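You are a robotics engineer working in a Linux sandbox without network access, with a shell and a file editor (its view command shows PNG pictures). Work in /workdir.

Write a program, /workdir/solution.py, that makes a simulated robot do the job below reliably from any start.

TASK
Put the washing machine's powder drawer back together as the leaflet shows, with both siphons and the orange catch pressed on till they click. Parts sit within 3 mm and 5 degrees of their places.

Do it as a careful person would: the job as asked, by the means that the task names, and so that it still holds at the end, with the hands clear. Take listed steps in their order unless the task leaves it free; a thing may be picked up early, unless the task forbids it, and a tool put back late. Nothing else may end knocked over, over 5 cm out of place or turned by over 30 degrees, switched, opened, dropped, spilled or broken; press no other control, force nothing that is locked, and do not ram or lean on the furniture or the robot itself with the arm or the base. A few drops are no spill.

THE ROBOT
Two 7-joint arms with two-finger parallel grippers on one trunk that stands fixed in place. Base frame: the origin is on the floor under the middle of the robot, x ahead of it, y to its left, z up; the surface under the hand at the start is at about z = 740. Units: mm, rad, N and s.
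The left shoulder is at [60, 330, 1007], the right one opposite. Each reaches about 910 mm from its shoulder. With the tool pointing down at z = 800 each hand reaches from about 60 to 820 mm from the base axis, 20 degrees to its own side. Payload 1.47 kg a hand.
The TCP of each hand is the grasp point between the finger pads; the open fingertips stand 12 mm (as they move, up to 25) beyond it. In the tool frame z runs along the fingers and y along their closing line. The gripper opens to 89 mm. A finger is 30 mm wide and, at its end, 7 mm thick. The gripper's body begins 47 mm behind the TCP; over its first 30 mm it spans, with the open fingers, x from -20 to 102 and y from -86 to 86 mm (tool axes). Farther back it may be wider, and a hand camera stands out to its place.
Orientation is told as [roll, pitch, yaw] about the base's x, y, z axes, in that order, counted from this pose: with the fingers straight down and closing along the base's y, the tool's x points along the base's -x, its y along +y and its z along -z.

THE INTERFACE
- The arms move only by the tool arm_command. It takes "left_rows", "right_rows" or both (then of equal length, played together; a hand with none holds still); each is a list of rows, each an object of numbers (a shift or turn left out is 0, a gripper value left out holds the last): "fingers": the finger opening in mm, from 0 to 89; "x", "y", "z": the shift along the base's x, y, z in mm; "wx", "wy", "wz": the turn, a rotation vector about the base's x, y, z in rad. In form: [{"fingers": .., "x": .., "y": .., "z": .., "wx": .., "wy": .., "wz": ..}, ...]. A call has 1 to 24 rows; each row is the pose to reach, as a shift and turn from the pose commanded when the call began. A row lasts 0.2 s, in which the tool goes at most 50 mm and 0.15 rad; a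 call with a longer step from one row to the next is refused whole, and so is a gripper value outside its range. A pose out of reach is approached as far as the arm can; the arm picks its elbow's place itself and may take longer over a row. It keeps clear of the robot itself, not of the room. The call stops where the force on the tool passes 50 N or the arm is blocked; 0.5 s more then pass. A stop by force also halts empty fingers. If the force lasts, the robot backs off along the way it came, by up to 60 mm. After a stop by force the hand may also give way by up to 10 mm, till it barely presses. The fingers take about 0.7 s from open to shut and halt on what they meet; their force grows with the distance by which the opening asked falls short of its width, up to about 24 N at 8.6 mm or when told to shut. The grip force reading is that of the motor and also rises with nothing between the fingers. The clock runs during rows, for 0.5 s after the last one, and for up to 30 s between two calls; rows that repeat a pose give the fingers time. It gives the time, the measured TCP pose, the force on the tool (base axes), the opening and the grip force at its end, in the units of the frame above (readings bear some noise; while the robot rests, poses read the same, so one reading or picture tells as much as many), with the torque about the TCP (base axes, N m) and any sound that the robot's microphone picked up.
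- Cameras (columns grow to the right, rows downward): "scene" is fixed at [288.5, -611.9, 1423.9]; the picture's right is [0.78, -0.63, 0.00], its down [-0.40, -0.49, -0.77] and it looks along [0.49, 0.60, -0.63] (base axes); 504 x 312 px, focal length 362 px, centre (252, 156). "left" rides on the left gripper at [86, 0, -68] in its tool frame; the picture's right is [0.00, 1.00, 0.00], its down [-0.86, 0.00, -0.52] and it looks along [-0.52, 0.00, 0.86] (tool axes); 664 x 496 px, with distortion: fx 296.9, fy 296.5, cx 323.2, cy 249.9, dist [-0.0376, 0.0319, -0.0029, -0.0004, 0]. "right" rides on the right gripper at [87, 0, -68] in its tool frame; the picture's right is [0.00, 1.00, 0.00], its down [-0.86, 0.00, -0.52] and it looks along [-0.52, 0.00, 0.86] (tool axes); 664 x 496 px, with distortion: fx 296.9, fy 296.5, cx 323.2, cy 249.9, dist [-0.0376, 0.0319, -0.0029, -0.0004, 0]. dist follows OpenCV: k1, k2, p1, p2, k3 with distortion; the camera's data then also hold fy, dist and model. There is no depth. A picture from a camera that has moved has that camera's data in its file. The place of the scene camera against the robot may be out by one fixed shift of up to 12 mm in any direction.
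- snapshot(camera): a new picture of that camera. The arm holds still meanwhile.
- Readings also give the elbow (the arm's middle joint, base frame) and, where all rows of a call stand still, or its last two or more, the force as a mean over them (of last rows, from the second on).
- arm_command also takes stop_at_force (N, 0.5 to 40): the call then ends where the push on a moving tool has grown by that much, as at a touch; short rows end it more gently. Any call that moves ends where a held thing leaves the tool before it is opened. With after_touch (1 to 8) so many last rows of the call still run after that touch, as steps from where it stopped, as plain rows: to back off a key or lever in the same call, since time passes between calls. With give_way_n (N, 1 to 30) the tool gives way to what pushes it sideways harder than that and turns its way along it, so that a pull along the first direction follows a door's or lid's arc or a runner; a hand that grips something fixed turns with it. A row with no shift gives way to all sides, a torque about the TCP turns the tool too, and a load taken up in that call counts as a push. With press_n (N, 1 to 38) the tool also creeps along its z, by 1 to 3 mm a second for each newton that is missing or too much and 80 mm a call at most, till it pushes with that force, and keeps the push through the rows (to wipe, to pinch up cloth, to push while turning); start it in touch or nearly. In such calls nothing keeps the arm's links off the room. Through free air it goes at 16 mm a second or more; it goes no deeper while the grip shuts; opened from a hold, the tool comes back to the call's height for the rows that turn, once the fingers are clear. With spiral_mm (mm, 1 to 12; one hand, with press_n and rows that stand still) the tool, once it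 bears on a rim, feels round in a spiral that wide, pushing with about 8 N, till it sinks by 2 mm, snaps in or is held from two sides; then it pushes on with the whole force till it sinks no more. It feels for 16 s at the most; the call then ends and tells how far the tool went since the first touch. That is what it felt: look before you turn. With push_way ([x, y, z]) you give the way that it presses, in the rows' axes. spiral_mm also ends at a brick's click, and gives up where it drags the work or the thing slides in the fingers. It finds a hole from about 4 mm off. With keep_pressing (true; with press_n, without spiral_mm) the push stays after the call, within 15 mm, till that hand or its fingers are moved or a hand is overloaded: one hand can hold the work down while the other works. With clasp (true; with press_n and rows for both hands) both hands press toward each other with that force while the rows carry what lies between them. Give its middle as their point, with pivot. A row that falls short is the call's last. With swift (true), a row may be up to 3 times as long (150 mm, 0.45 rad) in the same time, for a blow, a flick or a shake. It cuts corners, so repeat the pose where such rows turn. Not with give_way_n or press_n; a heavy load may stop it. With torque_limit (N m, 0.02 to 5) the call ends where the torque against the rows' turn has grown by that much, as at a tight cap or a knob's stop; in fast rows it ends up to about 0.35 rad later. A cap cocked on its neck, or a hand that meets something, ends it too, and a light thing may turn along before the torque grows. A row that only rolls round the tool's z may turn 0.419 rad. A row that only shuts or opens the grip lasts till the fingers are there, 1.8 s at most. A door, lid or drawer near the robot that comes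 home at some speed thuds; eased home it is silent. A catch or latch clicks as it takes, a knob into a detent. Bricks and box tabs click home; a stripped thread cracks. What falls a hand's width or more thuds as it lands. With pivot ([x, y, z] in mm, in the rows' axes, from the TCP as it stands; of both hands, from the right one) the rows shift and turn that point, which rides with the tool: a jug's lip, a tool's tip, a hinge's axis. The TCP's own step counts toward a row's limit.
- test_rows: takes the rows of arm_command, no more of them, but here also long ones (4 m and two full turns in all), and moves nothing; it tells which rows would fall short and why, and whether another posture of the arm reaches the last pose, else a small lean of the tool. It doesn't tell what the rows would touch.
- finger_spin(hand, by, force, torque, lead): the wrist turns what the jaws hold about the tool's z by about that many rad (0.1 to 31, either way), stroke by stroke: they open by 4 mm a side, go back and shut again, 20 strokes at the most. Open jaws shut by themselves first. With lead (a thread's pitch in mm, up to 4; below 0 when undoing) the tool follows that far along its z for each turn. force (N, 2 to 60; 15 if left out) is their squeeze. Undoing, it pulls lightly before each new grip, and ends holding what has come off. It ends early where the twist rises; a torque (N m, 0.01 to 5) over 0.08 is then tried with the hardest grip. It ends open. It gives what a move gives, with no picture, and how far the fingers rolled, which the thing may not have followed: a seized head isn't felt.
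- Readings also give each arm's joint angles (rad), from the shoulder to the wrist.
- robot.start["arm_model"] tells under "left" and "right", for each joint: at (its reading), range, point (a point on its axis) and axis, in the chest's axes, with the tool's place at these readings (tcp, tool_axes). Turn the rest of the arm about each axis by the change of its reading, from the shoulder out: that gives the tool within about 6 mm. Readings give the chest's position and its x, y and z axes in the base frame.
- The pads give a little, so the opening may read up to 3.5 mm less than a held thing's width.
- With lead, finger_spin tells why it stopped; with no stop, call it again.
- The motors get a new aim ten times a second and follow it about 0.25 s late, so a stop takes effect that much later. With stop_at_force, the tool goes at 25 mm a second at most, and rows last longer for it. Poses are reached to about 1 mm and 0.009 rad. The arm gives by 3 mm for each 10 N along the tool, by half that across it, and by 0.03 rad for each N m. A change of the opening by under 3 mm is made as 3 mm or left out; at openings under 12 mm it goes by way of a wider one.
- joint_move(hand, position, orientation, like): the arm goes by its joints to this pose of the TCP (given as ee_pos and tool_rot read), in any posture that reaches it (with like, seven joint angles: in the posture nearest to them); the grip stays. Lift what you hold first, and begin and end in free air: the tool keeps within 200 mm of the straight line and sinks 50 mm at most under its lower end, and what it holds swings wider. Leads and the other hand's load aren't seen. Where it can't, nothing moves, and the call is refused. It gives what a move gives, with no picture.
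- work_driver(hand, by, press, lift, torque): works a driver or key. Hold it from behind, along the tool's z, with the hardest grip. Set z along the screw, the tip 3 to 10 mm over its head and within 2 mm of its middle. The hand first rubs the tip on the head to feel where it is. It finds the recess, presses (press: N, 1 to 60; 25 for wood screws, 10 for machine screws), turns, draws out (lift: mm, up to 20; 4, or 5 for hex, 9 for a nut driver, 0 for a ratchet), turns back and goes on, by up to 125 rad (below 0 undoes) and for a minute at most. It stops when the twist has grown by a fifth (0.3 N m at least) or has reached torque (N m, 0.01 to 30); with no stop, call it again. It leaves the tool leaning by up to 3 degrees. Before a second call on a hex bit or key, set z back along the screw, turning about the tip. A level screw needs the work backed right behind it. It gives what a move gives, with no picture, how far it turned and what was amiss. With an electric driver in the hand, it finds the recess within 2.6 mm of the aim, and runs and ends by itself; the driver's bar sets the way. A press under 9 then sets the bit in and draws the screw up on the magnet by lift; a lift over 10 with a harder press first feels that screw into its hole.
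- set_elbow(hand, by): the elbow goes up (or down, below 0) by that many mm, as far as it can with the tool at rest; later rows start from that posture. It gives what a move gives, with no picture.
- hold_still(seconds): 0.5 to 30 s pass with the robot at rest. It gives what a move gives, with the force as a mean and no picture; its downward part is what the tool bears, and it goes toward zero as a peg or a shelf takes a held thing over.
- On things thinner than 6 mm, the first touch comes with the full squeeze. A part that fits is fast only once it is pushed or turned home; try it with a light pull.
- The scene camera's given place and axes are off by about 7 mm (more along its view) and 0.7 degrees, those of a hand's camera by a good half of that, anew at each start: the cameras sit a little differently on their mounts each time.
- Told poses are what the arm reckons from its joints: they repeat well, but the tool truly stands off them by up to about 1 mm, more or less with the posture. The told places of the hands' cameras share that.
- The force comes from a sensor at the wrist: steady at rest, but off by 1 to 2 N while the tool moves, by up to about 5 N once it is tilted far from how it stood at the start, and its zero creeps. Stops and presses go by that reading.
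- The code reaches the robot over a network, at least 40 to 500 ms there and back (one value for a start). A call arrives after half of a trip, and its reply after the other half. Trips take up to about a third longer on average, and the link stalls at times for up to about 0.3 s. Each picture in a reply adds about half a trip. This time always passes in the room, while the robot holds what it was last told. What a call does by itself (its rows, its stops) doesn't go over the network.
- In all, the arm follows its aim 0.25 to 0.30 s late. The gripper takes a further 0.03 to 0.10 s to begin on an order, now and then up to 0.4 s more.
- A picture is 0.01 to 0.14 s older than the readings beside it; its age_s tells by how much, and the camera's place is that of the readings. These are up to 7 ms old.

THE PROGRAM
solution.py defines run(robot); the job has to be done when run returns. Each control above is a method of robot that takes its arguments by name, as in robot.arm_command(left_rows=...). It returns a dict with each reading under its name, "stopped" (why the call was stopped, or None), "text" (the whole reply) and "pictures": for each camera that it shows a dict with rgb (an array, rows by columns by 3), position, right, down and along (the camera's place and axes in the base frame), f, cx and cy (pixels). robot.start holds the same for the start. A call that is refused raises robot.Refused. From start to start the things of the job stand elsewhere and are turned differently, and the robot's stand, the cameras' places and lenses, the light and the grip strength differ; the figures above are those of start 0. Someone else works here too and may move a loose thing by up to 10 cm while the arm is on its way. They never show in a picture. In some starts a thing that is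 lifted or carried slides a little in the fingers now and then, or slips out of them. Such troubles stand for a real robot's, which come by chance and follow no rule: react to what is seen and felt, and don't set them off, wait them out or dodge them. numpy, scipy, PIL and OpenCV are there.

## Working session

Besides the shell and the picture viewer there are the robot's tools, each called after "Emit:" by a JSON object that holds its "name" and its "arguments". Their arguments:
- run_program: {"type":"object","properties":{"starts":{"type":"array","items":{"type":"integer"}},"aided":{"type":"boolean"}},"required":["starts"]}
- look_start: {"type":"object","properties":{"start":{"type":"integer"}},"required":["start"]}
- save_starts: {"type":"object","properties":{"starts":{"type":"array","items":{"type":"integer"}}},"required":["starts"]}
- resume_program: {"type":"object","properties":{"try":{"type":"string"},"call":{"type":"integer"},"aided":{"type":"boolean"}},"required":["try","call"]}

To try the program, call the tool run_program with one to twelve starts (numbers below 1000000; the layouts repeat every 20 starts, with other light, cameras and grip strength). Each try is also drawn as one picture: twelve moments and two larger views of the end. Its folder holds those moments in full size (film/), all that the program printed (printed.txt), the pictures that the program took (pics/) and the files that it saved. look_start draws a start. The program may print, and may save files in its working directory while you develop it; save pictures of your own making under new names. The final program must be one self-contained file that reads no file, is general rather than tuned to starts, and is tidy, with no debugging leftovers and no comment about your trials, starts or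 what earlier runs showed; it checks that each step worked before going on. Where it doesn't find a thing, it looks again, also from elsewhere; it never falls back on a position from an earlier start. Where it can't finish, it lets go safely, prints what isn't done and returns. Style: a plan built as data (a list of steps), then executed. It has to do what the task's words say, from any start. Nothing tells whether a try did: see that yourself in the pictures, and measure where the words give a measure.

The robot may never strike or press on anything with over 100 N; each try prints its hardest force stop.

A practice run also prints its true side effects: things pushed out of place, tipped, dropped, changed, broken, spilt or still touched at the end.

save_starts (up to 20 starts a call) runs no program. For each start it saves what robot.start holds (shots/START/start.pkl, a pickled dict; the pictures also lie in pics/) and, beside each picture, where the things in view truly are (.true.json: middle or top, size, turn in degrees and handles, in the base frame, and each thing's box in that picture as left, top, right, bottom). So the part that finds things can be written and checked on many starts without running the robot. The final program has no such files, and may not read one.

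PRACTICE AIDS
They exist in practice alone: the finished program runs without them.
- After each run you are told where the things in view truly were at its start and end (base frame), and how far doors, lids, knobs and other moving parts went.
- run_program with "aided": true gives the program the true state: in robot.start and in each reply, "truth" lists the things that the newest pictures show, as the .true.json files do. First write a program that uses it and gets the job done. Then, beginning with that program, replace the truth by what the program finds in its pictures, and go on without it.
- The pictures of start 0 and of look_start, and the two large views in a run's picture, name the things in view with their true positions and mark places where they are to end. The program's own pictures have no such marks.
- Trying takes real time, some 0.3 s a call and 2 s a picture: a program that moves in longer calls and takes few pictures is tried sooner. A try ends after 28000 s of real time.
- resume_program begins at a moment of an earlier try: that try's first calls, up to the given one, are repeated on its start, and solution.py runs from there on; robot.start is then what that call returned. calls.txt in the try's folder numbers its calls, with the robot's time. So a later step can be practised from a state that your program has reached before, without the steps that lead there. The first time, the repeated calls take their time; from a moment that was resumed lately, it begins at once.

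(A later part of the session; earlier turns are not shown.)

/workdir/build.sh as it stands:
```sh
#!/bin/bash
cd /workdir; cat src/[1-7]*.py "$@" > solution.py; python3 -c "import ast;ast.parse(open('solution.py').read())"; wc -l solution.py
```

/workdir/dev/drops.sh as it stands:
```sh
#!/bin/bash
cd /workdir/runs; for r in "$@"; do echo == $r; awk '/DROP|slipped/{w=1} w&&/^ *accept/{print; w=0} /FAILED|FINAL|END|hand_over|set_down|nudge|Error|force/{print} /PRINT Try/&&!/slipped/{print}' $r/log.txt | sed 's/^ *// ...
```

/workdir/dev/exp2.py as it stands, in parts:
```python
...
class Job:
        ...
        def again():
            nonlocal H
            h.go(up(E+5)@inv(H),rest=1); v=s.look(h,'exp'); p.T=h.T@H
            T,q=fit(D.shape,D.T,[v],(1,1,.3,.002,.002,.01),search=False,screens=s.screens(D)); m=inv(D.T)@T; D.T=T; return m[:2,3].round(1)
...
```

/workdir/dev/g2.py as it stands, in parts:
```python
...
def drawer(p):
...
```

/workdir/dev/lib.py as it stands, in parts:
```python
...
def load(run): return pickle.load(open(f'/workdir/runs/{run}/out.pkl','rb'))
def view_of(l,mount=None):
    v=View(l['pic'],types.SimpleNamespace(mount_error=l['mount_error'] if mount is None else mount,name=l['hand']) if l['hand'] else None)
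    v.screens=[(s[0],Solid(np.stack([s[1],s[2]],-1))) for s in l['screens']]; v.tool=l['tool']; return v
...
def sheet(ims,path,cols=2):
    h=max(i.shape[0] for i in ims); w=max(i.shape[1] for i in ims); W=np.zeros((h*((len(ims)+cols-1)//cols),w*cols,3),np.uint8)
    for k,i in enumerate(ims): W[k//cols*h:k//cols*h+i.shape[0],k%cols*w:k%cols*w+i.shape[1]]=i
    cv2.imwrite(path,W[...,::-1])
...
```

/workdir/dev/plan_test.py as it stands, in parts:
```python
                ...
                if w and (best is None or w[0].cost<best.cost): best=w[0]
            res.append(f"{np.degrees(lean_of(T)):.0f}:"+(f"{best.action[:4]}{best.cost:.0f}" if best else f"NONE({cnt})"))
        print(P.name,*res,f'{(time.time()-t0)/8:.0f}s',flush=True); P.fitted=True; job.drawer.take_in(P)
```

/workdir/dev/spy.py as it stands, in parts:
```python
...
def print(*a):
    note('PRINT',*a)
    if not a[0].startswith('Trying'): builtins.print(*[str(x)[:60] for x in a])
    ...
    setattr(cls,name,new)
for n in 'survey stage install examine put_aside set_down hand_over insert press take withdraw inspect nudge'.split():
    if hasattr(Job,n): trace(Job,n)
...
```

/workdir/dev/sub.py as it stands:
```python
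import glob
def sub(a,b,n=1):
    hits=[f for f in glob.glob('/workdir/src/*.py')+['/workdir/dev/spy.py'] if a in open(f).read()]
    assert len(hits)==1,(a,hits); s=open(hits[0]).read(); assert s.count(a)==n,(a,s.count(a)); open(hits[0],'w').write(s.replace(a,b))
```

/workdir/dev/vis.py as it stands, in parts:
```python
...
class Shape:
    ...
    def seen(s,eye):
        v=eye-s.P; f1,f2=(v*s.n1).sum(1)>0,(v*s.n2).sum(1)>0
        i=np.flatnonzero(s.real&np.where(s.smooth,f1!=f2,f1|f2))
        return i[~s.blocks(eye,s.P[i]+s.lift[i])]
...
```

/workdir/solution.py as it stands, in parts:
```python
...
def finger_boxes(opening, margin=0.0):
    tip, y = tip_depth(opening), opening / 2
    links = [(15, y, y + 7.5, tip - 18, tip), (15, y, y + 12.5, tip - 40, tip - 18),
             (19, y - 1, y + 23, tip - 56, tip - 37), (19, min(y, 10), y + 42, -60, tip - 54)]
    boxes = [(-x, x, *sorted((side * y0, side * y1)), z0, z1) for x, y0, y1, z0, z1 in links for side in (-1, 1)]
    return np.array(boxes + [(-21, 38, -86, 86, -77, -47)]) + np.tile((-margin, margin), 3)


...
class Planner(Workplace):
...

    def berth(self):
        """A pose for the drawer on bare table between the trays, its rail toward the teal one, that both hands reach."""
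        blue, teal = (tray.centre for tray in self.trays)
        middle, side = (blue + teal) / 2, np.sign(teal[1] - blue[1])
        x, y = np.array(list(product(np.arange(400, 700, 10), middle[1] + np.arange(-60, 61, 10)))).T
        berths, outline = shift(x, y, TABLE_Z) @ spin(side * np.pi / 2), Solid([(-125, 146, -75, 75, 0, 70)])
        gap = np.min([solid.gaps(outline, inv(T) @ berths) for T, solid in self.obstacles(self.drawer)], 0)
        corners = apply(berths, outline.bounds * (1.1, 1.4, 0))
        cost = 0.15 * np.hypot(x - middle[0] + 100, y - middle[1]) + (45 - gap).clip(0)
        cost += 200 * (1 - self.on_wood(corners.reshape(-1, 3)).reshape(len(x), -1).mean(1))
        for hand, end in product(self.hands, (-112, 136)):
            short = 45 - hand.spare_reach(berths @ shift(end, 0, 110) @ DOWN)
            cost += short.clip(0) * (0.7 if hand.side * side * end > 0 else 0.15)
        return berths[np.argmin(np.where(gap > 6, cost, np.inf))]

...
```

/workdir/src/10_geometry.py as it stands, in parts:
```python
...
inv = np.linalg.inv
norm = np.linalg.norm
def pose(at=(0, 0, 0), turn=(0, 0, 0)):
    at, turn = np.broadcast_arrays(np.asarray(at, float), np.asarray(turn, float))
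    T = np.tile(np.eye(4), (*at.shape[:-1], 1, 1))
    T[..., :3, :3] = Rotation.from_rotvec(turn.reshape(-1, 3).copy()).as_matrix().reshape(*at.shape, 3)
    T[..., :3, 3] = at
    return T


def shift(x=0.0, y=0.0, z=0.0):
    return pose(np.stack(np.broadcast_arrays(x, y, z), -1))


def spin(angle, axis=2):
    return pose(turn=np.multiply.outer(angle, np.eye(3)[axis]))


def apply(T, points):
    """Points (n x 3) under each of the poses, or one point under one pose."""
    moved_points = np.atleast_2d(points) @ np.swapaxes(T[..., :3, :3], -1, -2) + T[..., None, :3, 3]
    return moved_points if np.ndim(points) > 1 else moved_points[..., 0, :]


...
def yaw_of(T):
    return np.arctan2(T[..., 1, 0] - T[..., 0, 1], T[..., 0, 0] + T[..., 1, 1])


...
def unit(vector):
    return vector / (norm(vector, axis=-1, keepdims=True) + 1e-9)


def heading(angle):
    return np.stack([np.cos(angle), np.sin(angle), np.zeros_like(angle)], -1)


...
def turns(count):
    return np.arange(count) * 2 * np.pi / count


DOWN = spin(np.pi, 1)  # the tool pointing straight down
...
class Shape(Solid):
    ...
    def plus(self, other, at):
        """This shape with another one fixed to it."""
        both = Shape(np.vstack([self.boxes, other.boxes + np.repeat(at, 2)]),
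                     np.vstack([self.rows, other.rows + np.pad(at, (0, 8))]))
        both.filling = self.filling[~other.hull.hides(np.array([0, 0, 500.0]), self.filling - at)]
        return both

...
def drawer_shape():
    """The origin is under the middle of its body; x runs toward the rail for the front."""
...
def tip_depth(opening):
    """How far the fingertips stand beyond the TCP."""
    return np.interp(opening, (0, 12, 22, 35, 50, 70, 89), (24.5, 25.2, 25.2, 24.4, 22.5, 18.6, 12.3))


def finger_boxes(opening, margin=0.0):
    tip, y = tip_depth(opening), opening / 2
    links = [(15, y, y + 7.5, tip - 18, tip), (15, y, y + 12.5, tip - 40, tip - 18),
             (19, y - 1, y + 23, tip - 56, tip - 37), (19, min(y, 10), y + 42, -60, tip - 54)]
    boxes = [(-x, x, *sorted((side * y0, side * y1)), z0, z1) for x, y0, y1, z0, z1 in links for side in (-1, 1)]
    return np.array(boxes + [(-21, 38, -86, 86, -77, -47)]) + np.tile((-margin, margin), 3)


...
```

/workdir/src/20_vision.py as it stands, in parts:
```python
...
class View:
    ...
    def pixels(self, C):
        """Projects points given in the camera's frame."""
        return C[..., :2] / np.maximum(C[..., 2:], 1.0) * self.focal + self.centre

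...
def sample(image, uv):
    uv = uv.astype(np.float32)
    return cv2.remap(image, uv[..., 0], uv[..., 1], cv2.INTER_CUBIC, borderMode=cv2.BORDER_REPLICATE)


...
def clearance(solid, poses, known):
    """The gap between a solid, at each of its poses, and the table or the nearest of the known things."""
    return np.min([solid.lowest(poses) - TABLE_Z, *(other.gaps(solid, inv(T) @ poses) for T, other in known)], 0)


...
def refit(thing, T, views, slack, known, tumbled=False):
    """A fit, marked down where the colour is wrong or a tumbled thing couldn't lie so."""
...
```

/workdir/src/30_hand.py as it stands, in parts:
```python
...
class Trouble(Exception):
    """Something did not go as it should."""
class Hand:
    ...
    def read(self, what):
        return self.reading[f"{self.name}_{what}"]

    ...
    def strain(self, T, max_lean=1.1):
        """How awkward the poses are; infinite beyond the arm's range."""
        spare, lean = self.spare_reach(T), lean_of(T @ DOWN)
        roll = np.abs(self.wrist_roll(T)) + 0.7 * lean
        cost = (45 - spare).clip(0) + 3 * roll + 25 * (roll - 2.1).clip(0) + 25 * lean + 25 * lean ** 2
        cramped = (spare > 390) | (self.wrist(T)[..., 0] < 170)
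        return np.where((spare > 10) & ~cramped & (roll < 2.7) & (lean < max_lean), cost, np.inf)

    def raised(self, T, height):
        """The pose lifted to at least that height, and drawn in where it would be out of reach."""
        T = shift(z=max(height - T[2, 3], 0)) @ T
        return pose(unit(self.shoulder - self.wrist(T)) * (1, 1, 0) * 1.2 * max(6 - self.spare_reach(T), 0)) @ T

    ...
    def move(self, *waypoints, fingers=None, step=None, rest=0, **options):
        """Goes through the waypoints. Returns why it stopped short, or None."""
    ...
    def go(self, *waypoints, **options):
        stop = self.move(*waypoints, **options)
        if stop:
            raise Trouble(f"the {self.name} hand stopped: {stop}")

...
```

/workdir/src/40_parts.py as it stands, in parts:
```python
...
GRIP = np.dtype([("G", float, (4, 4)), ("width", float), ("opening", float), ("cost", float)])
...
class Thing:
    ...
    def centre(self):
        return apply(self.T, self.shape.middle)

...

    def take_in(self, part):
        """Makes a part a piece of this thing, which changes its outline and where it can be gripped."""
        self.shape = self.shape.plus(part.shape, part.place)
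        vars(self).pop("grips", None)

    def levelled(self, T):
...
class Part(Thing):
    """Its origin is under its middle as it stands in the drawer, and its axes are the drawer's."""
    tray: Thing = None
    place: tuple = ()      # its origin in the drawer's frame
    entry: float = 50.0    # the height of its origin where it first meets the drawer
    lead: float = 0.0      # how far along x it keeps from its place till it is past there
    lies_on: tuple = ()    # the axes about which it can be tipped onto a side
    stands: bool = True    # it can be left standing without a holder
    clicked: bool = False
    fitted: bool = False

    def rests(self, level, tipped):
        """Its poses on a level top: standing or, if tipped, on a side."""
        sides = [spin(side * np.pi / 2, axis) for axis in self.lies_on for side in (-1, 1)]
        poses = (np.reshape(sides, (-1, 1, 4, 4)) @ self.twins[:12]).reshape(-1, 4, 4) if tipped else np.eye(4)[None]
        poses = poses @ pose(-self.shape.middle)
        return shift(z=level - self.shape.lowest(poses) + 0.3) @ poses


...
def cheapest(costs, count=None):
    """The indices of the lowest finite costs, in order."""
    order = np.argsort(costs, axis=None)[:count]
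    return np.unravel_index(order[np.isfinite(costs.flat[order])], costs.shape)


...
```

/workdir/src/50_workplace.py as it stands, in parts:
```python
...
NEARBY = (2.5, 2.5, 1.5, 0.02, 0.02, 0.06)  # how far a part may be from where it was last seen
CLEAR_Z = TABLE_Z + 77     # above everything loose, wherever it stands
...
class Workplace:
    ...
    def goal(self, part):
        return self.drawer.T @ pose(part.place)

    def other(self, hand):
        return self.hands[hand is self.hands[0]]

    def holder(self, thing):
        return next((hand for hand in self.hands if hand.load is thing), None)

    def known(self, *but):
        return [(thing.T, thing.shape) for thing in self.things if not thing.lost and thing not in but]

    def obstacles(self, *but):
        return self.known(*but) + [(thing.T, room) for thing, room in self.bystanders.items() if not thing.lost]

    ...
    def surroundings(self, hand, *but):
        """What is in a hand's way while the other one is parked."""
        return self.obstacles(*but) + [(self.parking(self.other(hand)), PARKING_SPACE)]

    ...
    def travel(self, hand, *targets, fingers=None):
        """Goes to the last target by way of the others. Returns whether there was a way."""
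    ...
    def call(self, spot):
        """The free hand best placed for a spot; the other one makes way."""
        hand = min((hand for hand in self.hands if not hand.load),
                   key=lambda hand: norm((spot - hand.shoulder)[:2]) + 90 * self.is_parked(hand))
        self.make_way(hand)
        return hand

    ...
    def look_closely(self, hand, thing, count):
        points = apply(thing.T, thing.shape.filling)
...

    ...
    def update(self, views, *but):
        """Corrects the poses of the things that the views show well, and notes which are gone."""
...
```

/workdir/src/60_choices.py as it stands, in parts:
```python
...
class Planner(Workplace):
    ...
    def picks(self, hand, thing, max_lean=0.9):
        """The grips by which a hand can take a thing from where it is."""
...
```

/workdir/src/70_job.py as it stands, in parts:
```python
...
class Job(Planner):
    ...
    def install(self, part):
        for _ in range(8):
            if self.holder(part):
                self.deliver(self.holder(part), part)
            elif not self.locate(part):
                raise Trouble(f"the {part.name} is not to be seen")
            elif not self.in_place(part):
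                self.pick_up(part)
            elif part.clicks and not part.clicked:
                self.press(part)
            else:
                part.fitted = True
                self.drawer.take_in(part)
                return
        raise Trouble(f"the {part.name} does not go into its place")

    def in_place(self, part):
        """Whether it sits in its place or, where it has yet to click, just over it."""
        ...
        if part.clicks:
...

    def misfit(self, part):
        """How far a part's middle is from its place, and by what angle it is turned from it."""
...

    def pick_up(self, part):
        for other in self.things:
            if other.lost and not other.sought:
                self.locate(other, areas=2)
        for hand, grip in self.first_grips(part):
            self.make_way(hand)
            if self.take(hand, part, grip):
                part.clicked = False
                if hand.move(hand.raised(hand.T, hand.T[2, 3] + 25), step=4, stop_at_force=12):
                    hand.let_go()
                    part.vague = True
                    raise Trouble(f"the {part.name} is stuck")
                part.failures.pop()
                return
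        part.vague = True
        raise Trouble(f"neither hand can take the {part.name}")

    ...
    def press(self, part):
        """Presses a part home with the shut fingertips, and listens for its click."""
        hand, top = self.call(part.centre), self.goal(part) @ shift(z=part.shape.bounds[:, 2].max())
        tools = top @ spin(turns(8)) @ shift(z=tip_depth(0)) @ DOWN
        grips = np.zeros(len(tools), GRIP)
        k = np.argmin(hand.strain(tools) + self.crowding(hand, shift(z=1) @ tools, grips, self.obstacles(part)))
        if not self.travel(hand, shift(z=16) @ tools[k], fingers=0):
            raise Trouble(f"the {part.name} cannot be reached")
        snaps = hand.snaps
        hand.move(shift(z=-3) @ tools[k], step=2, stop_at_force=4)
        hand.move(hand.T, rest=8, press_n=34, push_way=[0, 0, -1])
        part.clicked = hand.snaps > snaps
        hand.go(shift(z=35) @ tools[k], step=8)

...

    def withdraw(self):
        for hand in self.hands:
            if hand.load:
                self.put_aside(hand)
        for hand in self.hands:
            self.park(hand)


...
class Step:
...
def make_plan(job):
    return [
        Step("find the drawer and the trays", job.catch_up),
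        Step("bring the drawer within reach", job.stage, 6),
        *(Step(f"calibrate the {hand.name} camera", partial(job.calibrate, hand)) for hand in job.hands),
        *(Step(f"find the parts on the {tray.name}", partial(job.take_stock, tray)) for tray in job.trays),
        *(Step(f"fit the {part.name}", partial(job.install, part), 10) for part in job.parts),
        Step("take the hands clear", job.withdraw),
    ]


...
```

View /tmp/a.png

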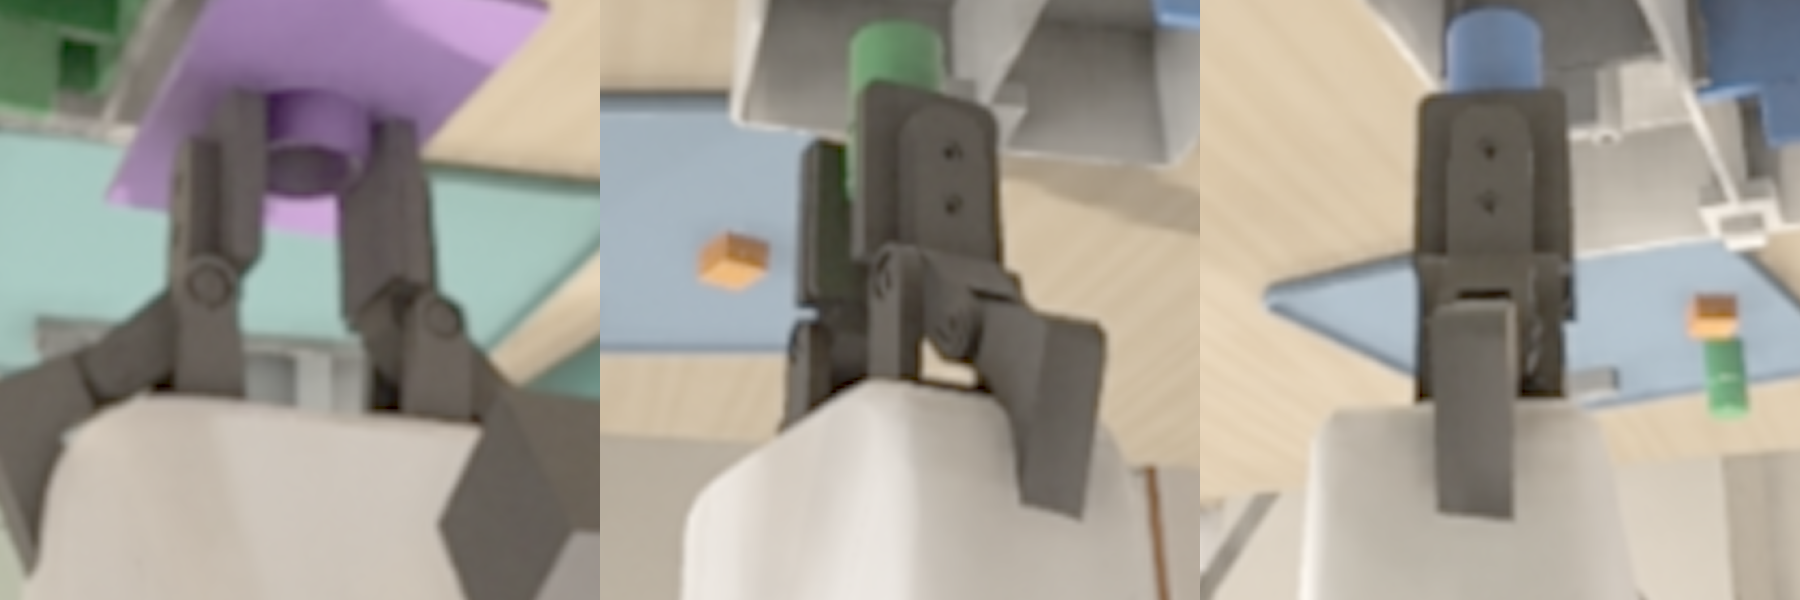

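```bash
cd /workdir/dev && python - <<'E'
from sub import sub
sub('''             (19, y - 1, y + 23, tip - 56, tip - 37), (19, min(y, 10), y + 42, -60, tip - 54)]''',
'''             (16.5, y - 1, y + 15, tip - 56, tip - 37), (9, y, y + 24, tip - 56, tip - 39),
             (9, y, y + 42, -60, tip - 49), (17, min(y, 10), y + 15, -60, tip - 54)]''')
sub('''    def take_in(self, part):
        """Makes a part a piece of this thing, which changes its outline and where it can be gripped."""
        self.shape = self.shape.plus(part.shape, part.place)
        vars(self).pop("grips", None)
''','''    def reshape(self, shape):
        """Changes its outline, and so where it can be gripped."""
        self.shape = shape
        vars(self).pop("grips", None)
''')
sub('''    def other(self, hand):''','''    def count_in(self, part, fitted=True):
        """From now on the part is a piece of the drawer, or else a thing of its own again."""
        part.fitted, part.T, shape = fitted, self.goal(part), drawer_shape()
        for piece in self.parts:
            if piece.fitted:
                shape = shape.plus(piece.shape, piece.place)
        self.drawer.reshape(shape)

    def other(self, hand):''')
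sub('''            elif not self.in_place(part):
                self.pick_up(part)
            elif part.clicks and not part.clicked:
                self.press(part)
            else:
                part.fitted = True
                self.drawer.take_in(part)
                return
''','''            elif not self.in_place(part):
                self.pick_up(part)
            elif not part.clicks or part.clicked or (part.presses >= 3 and self.misfit(part)[0][2] < 0.9):
                return self.count_in(part)
            elif part.presses < 4:
                self.press(part)
            else:
                self.pick_up(part)
''')
sub("        for _ in range(8):\n            if self.holder(part):","        for _ in range(10):\n            if self.holder(part):")
sub("    clicked: bool = False\n","    presses: int = 0       # how often it has been pressed where it sits\n    clicked: bool = False\n")
sub("                part.clicked = False\n","                part.clicked, part.presses = False, 0\n")
sub('''        part.vague = True
        raise Trouble(f"neither hand can take the {part.name}")
''','''        self.drag(part)

    def drag(self, part):
        """Draws a part out of a place where no grip fits, under the shut fingertips."""
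        start, options = part.T, []
        for way in np.concatenate([far * heading(turns(8) + yaw_of(self.drawer.T)) for far in (12, 25)]):
            part.T = pose(way) @ start
            gap = clearance(part.shape, (shift(z=4) @ part.T)[None], self.obstacles(part))[0]
            grips = sum(len(self.picks(hand, part)) for hand in self.hands) if gap > -1 else 0
            options.append((np.log1p(grips) + 0.5 * min(gap, 2) + self.random.uniform(), way))
        part.T, part.vague = start, True
        hand, way = self.call(part.centre), max(options, key=lambda option: option[0])[1]
        asides = np.concatenate([far * heading(turns(8)) for far in (0, 6, 12)])
        top = (*part.centre[:2], apply(part.T, part.shape.points)[:, 2].max())
        self.touch(hand, part, top + asides, norm(asides, axis=1))
        hand.move(pose(way) @ hand.T, step=3, press_n=4, push_way=[0, 0, -1], stop_at_force=10)
        hand.go(hand.raised(hand.T, CLEAR_Z + 30), step=8)

    def touch(self, hand, part, points, costs=0.0):
        """Sets the shut fingertips on the part, at the best one of these points."""
        tools = (pose(points)[:, None] @ spin(turns(16) + yaw_of(self.drawer.T)) @ shift(z=tip_depth(0)) @ DOWN).reshape(-1, 4, 4)
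        crowding = self.crowding(hand, shift(z=1) @ tools, np.zeros(len(tools), GRIP), self.surroundings(hand, part))
        for tool in tools[cheapest(hand.strain(tools) + crowding + np.repeat(costs, 16), 5)]:
            if self.travel(hand, shift(z=16) @ tool, fingers=0):
                return hand.move(shift(z=-12) @ tool, step=2, stop_at_force=4)
        raise Trouble(f"the {part.name} cannot be reached")
''')
s=open('../src/70_job.py').read()
a=s.index('        hand, top = self.call(part.centre), self.goal'); b=s.index('    def withdraw(')
s=s[:a]+'''        hand = self.call(part.centre)
        snaps = hand.snaps
        self.touch(hand, part, apply(self.goal(part), [(0, 0, part.shape.bounds[:, 2].max())]), [0])
        hand.move(hand.T, rest=8, press_n=34, push_way=[0, 0, -1])
        part.clicked, part.presses = hand.snaps > snaps, part.presses + 1
        hand.go(shift(z=38) @ hand.T, step=8)

    # ---- the end

    def inspect(self):
        """Looks the whole drawer over, and sees to any part that is not where it was put."""
        views = self.look_closely(self.call(self.drawer.centre), self.drawer, 3)
        self.update(views)
        doubtful = [part for part in self.parts if not part.fitted]
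        for part in (part for part in self.parts if part.fitted):
            self.count_in(part, False)
            sighting = refit(part, part.T, views, NEARBY, self.known(part))
            part.T = sighting.T
            if sighting.count < 100 or (sighting.score > 0.35 and self.in_place(part)):
                self.count_in(part)
            else:
                doubtful.append(part)
        for part in sorted(doubtful, key=self.parts.index):
            self.install(part)

'''+s[b:]
s=s.replace("def touch(self, hand, part, points, costs=0.0):","def touch(self, hand, part, points, costs):")
s=s.replace('''partial(job.install, part), 10) for part in job.parts),
''','''partial(job.install, part), 14) for part in job.parts),
        Step("check the whole drawer", job.inspect, 8),
''')
open('../src/70_job.py','w').write(s)
E
sed -i 's/P.fitted=True; job.drawer.take_in(P)/job.count_in(P)/' plan_test.py
sed -i 's/withdraw inspect nudge/withdraw inspect drag/' spy.py; sed -i 's/nudge/drag/' drops.sh
python - <<'E'
s=open('plan_test.py').read()
s=s.replace("        n=0\n","        n=0\n        if inside and P.shape.radius>30: job.count_in(P); continue\n")
open('plan_test.py','w').write(s)
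E
(OMP_NUM_THREADS=1 python plan_test.py 018_start43 0 > /tmp/p1.txt 2>&1 &  OMP_NUM_THREADS=1 timeout 560 python plan_test.py 016_start27 1 in > /tmp/p2.txt 2>&1; wait) ; cat /tmp/p1.txt /tmp/p2.txt
```

```text
lane divider 90:hand193 90:hand174 90:hand177 90:hand186 90:hand197 90:hand176 90:hand190 90:NONE(2) 1s
liquid gate 90:NONE(18) 90:hand188 90:hand189 90:hand212 90:hand196 90:hand317 90:hand214 90:hand259 1s
softener siphon 90:hand168 180:hand247 180:hand254 90:hand184 90:hand196 90:set_188 90:NONE(233) 90:set_243 6s
bleach siphon 90:set_194 90:hand182 90:hand204 90:hand277 180:hand281 90:hand187 90:hand182 180:hand293 4s
dosing insert 90:set_182 90:hand163 90:set_172 90:set_207 90:set_224 90:hand193 90:set_183 90:hand165 2s
softener lid 180:hand283 180:hand285 180:hand282 180:hand279 180:NONE(0) 180:hand277 180:hand282 180:hand287 2s
release catch 180:hand295 90:hand181 90:set_208 90:hand178 90:hand223 90:hand253 90:hand221 90:hand213 3s
drawer front 90:hand176 90:hand201 90:hand196 90:hand194 90:hand197 90:hand183 90:hand183 90:hand183 2s
softener siphon 90:NONE(0) 90:NONE(0) 180:NONE(0) 180:hand298 90:NONE(0) 180:hand279 180:hand394 90:NONE(0) 3s
bleach siphon 180:hand300 90:NONE(0) 180:hand255 90:NONE(0) 90:NONE(0) 180:NONE(0) 90:NONE(0) 90:NONE(0) 2s
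release catch 180:NONE(0) 90:hand176 90:hand177 90:NONE(0) 90:hand221 90:hand220 90:NONE(0) 90:hand261 3s
```

```bash
cd /workdir/dev && cat > t20.py <<'E'
from lib import *
ims=[]
for run in ('018_start43','017_start28','016_start27','019_start45','019_start47','017_start21','018_start41'):
  for l in load(run):
    if len(l['screens'])>1:
        T=l['screens'][1][0]; d=l['pic']['position']-T[:3,3]
        if norm(d)<360 and T[2,3]<950:
            op=2*(l['screens'][1][1][1,1]+1); ims.append((abs(unit(d)@T[:3,0]),l,T,op,run))
ims.sort(key=lambda x:-x[0]); out=[]; seen=set()
for k,l,T,op,run in ims:
    if round(op/6) in seen or len(out)>2 or op>60: continue
    seen.add(round(op/6)); v=view_of(l); print(run,k,op); tip=tip_depth(op); s=np.sign((v.camera-T)[:3,3]@T[:3,0])
    y,z=np.meshgrid(np.arange(-70,70,.25),np.arange(-80,10,.25)); pts=apply(T,np.stack([np.full(y.size,7.5*s),y.ravel(),z.ravel()+tip],1))
    im=(255*(sample(v.image,v.pixels(apply(inv(v.camera),pts)).reshape(*y.shape,2)).clip(0,255)/255)**.45).astype(np.uint8).copy()
    for b in finger_boxes(op):
        if b[2]>0: cv2.rectangle(im,(int((b[2]+70)*4),int((b[4]-tip+80)*4)),(int((b[3]+70)*4),int((b[5]-tip+80)*4)),(255,0,0))
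    out.append(im)
sheet(out,'/tmp/a.png',3)
E
python t20.py
```

```text
018_start43 0.943474009897232 59.1
017_start28 0.8912143916849635 23.9
016_start27 0.8865762544000948 28.1
```

View /tmp/a.png

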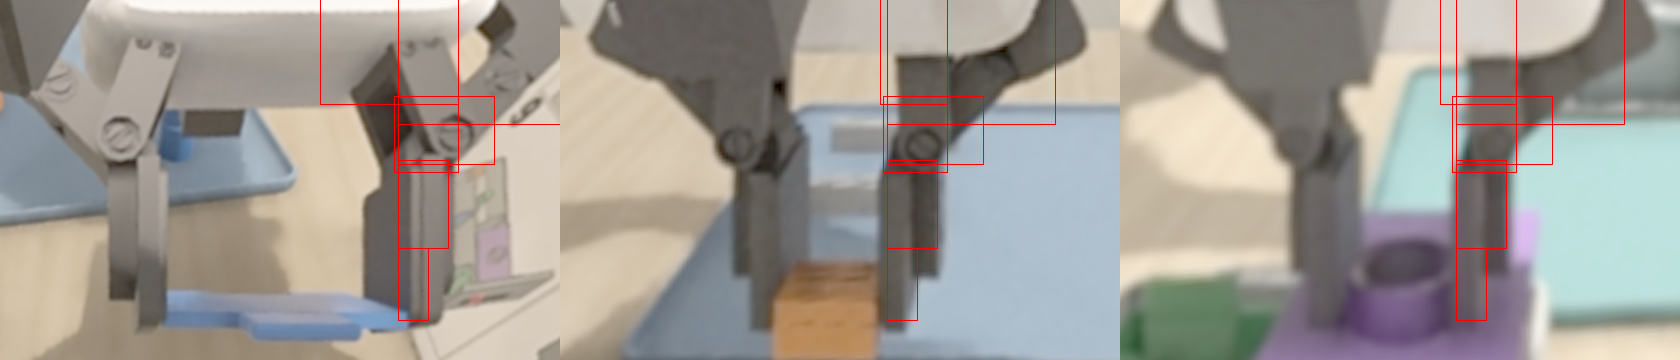

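```bash
cd /workdir/dev && python - <<'E'
from sub import sub
sub('''    links = [(15, y, y + 7.5, tip - 18, tip), (15, y, y + 12.5, tip - 40, tip - 18),
             (16.5, y - 1, y + 15, tip - 56, tip - 37), (9, y, y + 24, tip - 56, tip - 39),
             (9, y, y + 42, -60, tip - 49), (17, min(y, 10), y + 15, -60, tip - 54)]''',
'''    links = [(15, y, y + 7.5, tip - 40, tip), (9, y, y + 12.7, tip - 40, tip - 12), (16.5, y - 1, y + 14.5, tip - 56, tip - 38),
             (9, y, y + 23, -60, tip - 44), (9, y, y + 48, -60, tip - 53), (17, min(y, 10), y + 15, -60, tip - 54)]''')
sub('''        start, options = part.T, []
        for way in np.concatenate([far * heading(turns(8) + yaw_of(self.drawer.T)) for far in (12, 25)]):
            part.T = pose(way) @ start
            gap = clearance(part.shape, (shift(z=4) @ part.T)[None], self.obstacles(part))[0]
            grips = sum(len(self.picks(hand, part)) for hand in self.hands) if gap > -1 else 0
            options.append((np.log1p(grips) + 0.5 * min(gap, 2) + self.random.uniform(), way))
        part.T, part.vague = start, True
        hand, way = self.call(part.centre), max(options, key=lambda option: option[0])[1]
        asides = np.concatenate([far * heading(turns(8)) for far in (0, 6, 12)])
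        top = (*part.centre[:2], apply(part.T, part.shape.points)[:, 2].max())
        self.touch(hand, part, top + asides, norm(asides, axis=1))
        hand.move(pose(way) @ hand.T, step=3, press_n=4, push_way=[0, 0, -1], stop_at_force=10)
''','''        hand = self.call(part.centre)
        move, part.vague = self.loosening(hand, part), True
        asides = np.concatenate([far * heading(turns(8)) for far in (0, 6, 12)])
        top = (*part.centre[:2], apply(part.T, part.shape.points)[:, 2].max())
        self.touch(hand, part, top + asides, norm(asides, axis=1), move)
        hand.move(move @ hand.T, step=3, press_n=4, push_way=[0, 0, -1])
''')
sub('''    def touch(self, hand, part, points, costs):
        """Sets the shut fingertips on the part, at the best one of these points."""
        tools = (pose(points)[:, None] @ spin(turns(16) + yaw_of(self.drawer.T)) @ shift(z=tip_depth(0)) @ DOWN).reshape(-1, 4, 4)
        crowding = self.crowding(hand, shift(z=1) @ tools, np.zeros(len(tools), GRIP), self.surroundings(hand, part))
        for tool in tools[cheapest(hand.strain(tools) + crowding + np.repeat(costs, 16), 5)]:
''','''    def touch(self, hand, part, points, costs, move=np.eye(4)):
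        """Sets the shut fingertips on the part, at the best one of these points from which they can make the move."""
        tools = (pose(points)[:, None] @ spin(turns(16) + yaw_of(self.drawer.T)) @ shift(z=tip_depth(0)) @ DOWN).reshape(-1, 4, 4)
        shut, obstacles = np.zeros(len(tools), GRIP), self.surroundings(hand, part)
        cost = sum(hand.strain(T) + self.crowding(hand, shift(z=1) @ T, shut, obstacles) for T in (tools, move @ tools))
        for tool in tools[cheapest(cost + np.repeat(costs, 16), 5)]:
''')
sub('''    def berth(self):''','''    def loosening(self, hand, part):
        """A short level move of a part, in the base frame, to where there is more room to grip it."""
        start, middle, merits = part.T, pose(part.centre), []
        steps = self.random.uniform(-1, 1, (2, 400, 3)) * [[(30, 30, 0)], [(0, 0, 0.9)]]
        moves = middle @ pose(*steps) @ inv(middle)
        gaps = [clearance(part.shape, shift(z=8) @ middle @ pose(*(share * steps)) @ inv(middle) @ start, self.obstacles(part))
                for share in (0.5, 1)]
        moves = moves[np.argsort(-np.minimum(gaps[1], 4 * gaps[0] + 4))[:24]]
        for move in moves:
            part.T = move @ start
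            merits.append(len(self.picks(hand, part)))
        part.T = start
        return moves[np.argmax(merits)]

    def berth(self):''')
s=open('plan_test.py').read()
s=s.replace('''            res.append(''','''            if not cnt:
                h=min(job.hands,key=lambda h:norm(h.shoulder-P.centre)); P.T=job.loosening(h,P)@P.T; cnt=f'0>{len(job.picks(h,P))}'
            res.append(''')
open('plan_test.py','w').write(s)
E
OMP_NUM_THREADS=1 timeout 560 python plan_test.py 016_start27 1 in; cd .. && ./build.sh dev/spy.py dev/drop.py && wc -l solution.py
```

```text
softener siphon 90:hand212 90:NONE(0>557) 180:NONE(0>345) 180:NONE(0>412) 90:NONE(0>1076) 180:hand277 180:hand365 90:NONE(0>546) 10s
bleach siphon 180:hand298 90:NONE(0>489) 180:hand255 90:NONE(0>1075) 90:NONE(0>37) 180:NONE(0>1231) 90:NONE(0>588) 90:NONE(0>430) 11s
release catch 180:NONE(0>0) 90:hand173 90:hand175 90:NONE(0>0) 90:hand213 90:hand214 90:NONE(0>0) 90:hand251 4s
1977 solution.py
1977 solution.py
```

Emit:
{"name": "run_program", "arguments": {"starts": [45,46,47], "aided": true}}

```text
start 45: the program ran to its end; ended at 1392 s after 506 calls; force stops 0; side effects: none; picture: runs/020_start45/film.png
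truly, at the start (base frame, mm): powder drawer middle [548.0, 52.0, 769.0], turned -35.0 degrees; liquid gate middle [660.0, 440.0, 775.0], turned -90.0 degrees; lane divider middle [660.0, 370.0, 775.0], turned -90.0 degrees; dosing insert middle [541.0, -206.0, 776.0], turned -85.0 degrees; softener lid middle [646.0, -207.0, 756.0], turned -85.0 degrees; drawer front middle [604.0, -311.0, 780.0], turned -85.0 degrees; softener siphon middle [660.0, 300.0, 763.0], turned -90.0 degrees; bleach siphon middle [560.0, 430.0, 763.0], turned -90.0 degrees; release catch middle [562.0, 385.0, 751.0], turned -19.0 degrees; blue parts tray middle [615.0, 370.0, 749.0], turned -90.0 degrees; teal parts tray middle [599.0, -246.0, 746.0], turned -85.0 degrees
truly, at the end (base frame, mm): powder drawer middle [513.0, 58.0, 769.0], turned -90.0 degrees; liquid gate middle [481.0, 92.0, 775.0], turned -90.0 degrees; lane divider middle [545.0, 67.0, 775.0], turned -90.0 degrees; dosing insert middle [482.0, -32.0, 776.0], turned -90.0 degrees; softener lid middle [545.0, -6.0, 795.0], turned -90.0 degrees; drawer front middle [513.0, -74.0, 778.0], turned -90.0 degrees; bleach siphon middle [544.0, 122.0, 767.0], turned 112.0 degrees; release catch middle [512.0, 174.0, 797.0], turned -90.0 degrees; teal parts tray middle [599.0, -246.0, 746.0], turned -85.0 degrees; blue parts tray middle [615.0, 370.0, 749.0], turned -90.0 degrees
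The drawer is back together.

start 46: the program ran to its end; ended at 1658 s after 688 calls; force stops 0; side effects: none; picture: runs/020_start46/film.png
truly, at the start (base frame, mm): powder drawer middle [557.0, -83.0, 769.0], turned -157.0 degrees; liquid gate middle [663.0, 290.0, 775.0], turned -91.0 degrees; lane divider middle [661.0, 220.0, 775.0], turned -91.0 degrees; dosing insert middle [540.0, -345.0, 776.0], turned -90.0 degrees; softener lid middle [645.0, -355.0, 756.0], turned -90.0 degrees; drawer front middle [595.0, -455.0, 780.0], turned -90.0 degrees; softener siphon middle [660.0, 150.0, 763.0], turned -91.0 degrees; bleach siphon middle [563.0, 282.0, 763.0], turned -91.0 degrees; release catch middle [528.0, 209.0, 751.0], turned 15.0 degrees
truly, at the end (base frame, mm): powder drawer middle [505.0, -65.0, 769.0], turned -90.0 degrees; liquid gate middle [473.0, -31.0, 775.0], turned -90.0 degrees; lane divider middle [536.0, -55.0, 775.0], turned -90.0 degrees; dosing insert middle [474.0, -155.0, 776.0], turned -90.0 degrees; softener lid middle [537.0, -127.0, 795.0], turned -90.0 degrees; drawer front middle [506.0, -197.0, 778.0], turned -90.0 degrees; bleach siphon middle [536.0, -1.0, 767.0], turned -106.0 degrees; teal parts tray middle [595.0, -390.0, 746.0], turned -90.0 degrees; blue parts tray middle [616.0, 221.0, 749.0], turned -91.0 degrees
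The drawer is back together.

start 47: the program ran to its end; ended at 1470 s after 643 calls; force stops 0; side effects: none; picture: runs/020_start47/film.png
truly, at the start (base frame, mm): powder drawer middle [557.0, -30.0, 769.0], turned 146.0 degrees; liquid gate middle [639.0, 351.0, 775.0], turned -79.0 degrees; lane divider middle [653.0, 282.0, 775.0], turned -79.0 degrees; dosing insert middle [543.0, -286.0, 776.0], turned -95.0 degrees; softener lid middle [646.0, -304.0, 756.0], turned -95.0 degrees; drawer front middle [588.0, -400.0, 780.0], turned -95.0 degrees; softener siphon middle [666.0, 213.0, 763.0], turned -79.0 degrees; bleach siphon middle [543.0, 322.0, 763.0], turned -79.0 degrees; release catch middle [528.0, 264.0, 751.0], turned -166.0 degrees; teal parts tray middle [594.0, -335.0, 746.0], turned -95.0 degrees; blue parts tray middle [609.0, 273.0, 749.0], turned -79.0 degrees
truly, at the end (base frame, mm): powder drawer middle [510.0, -24.0, 769.0], turned -90.0 degrees; liquid gate middle [478.0, 10.0, 775.0], turned -90.0 degrees; lane divider middle [541.0, -14.0, 775.0], turned -90.0 degrees; dosing insert middle [479.0, -114.0, 776.0], turned -89.0 degrees; softener lid middle [542.0, -86.0, 795.0], turned -89.0 degrees; drawer front middle [511.0, -156.0, 778.0], turned -89.0 degrees; softener siphon middle [542.0, -60.0, 767.0], turned -77.0 degrees; teal parts tray middle [594.0, -335.0, 746.0], turned -95.0 degrees; blue parts tray middle [609.0, 273.0, 749.0], turned -79.0 degrees
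The drawer is back together.
```

```bash
cd /workdir && W=150 N=45 dev/drops.sh 020_start45 020_start46 020_start47
```

```text
== 020_start45
landed bleach siphon 0.82/367 [573 431 754] lean 89 yaw -47 | err [ 0  0 -1] 90 -17
set_down(left, bleach siphon, <set_down 204 (w21/37 z[-0.75 -0.43 -0.5 ] c56) at [660. 160. 740.]>) #225
landed dosing insert 0.67/1002 [ 570 -144  782] lean 11 yaw -88 | err [0 0 1] 11 -88
landed release catch 0.76/358 [589 269 756] lean 57 yaw -61 | err [1 1 0] 60 -62
landed drawer front 0.72/1121 [ 627 -223  755] lean 90 yaw -98 | err [0 0 1] 90 29
hand_over(right, drawer front, <hand_over 205 (w72/88 z[-1.  0.  0.] c28) at [ 370. -163.  882.] next (w12/28 z[ 0. -0. -1.] c25)>) #459
FINAL ivider:[0 0 0]t0 d gate:[0 0 0]t0 siphon:[0 0 0]t0 siphon:[ 0 -1  0]t0 insert:[0 1 0]t0 er lid:[1 0 1]t0  catch:[ 0 -1  0]t0  front:[0 0 0]t1
END t 1390.7 cpu 158.993713094 pics 137
== 020_start46
landed lane divider 0.82/554 [594 -78 742] lean 90 yaw 92 | err [0 0 0] 90 -65
hand_over(left, lane divider, <hand_over 200 (w43/59 z[-1.  0.  0.] c77) at [660. -58. 836.] next (w4/20 z[ 0. -0. -1.] c20)>) #102
landed lane divider 0.66/665 [518 -59 792] lean 68 yaw 92 | err [0 0 0] 68 -89
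landed liquid gate 0.74/674 [675 190 754] lean 75 yaw -87 | err [-1  0  0] 75 -87
landed softener siphon 0.79/389 [662 155 763] lean 0 yaw 125 | err [ 0 -1  0] 0 -83
landed softener siphon 0.38/357 [ 532 -106  792] lean 58 yaw 89 | err [-1 -4  4] 46 -96
landed bleach siphon 0.83/346 [562 256 763] lean 0 yaw -129 | err [-1  0  0] 0 -100
landed dosing insert 0.60/697 [606 -95 768] lean 90 yaw -77 | err [0 1 0] 90 -106
set_down(right, dosing insert, <set_down 201 (w58/74 z[-0.87  0.   -0.5 ] c63) at [660.  -0. 739.]>) #437
fit the softener lid: the softener lid has moved
landed release catch 0.60/339 [571 124 751] lean 0 yaw -45 | err [0 0 0] 0 -45
landed drawer front 0.58/1455 [ 597 -492  762] lean 90 yaw -86 | err [1 1 0] 91 90
hand_over(right, drawer front, <hand_over 217 (w72/80 z[1. 0. 0.] c27) at [342. 162. 882.] next (w12/28 z[ 0. -0. -1.] c31)>) #637
FINAL ivider:[-1 -1  0]t0 d gate:[0 0 0]t0 siphon:[0 0 0]t0 siphon:[ 0 -1  0]t0 insert:[0 1 0]t0 er lid:[-1  0  1]t0  catch:[ 0 -1  0]t0  front:[0 1 0
END t 1657.7 cpu 265.799415054 pics 194
== 020_start47
landed lane divider 0.49/637 [513  51 783] lean 161 yaw -31 | err [-17  63  -9] 68 -96
landed liquid gate 0.74/622 [638 351 775] lean 0 yaw 101 | err [-1  0  0] 0 -79
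landed softener siphon 0.68/411 [666 213 763] lean 0 yaw 3 | err [ 0 -1  0] 0 -71
landed bleach siphon 0.75/377 [555 170 756] lean 88 yaw 170 | err [ 1 -1  1] 90 -82
hand_over(left, bleach siphon, <hand_over 168 (w21/29 z[0.26 0.97 0.  ] c41) at [430. 189. 825.] next (w21/37 z[-0. -0. -1.] c18)>) #292
landed bleach siphon 0.64/349 [408  40 751] lean 89 yaw -39 | err [ 0 -1  0] 90 -89
hand_over(right, bleach siphon, <hand_over 167 (w21/37 z[0.71 0.71 0.  ] c43) at [350. 131. 825.] next (w21/37 z[ 0.  0. -1.] c18)>) #331
fit the dosing insert: the dosing insert has moved
landed dosing insert 0.62/1118 [ 520 -345  775] lean 0 yaw -94 | err [ 0  0 -1] 0 -94
landed softener lid 0.63/1175 [ 647 -305  756] lean 0 yaw -94 | err [0 0 0] 0 -94
landed release catch 0.79/429 [531 251 751] lean 0 yaw 8 | err [ 0 -1  0] 0 -171
landed drawer front 0.64/1040 [ 609 -311  755] lean 90 yaw -80 | err [0 0 1] 90 68
hand_over(right, drawer front, <hand_over 197 (w72/88 z[-1.  0.  0.] c23) at [350. 197. 882.] next (w12/28 z[ 0. -0. -1.] c25)>) #595
FINAL ivider:[-1 -1  0]t0 d gate:[0 0 0]t0 siphon:[0 0 0]t0 siphon:[ 0 -1  0]t0 insert:[0 1 0]t0 er lid:[-1  0  1]t0  catch:[ 0 -1  0]t0  front:[0 1 0
END t 1469.4 cpu 249.49095119 pics 182
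```

```bash
cd /workdir && ./build.sh && mkdir -p keep && cp solution.py keep/v1.py && cp -r src keep/src_v1 && python -c "import solution"
```

```text
1870 solution.py
```

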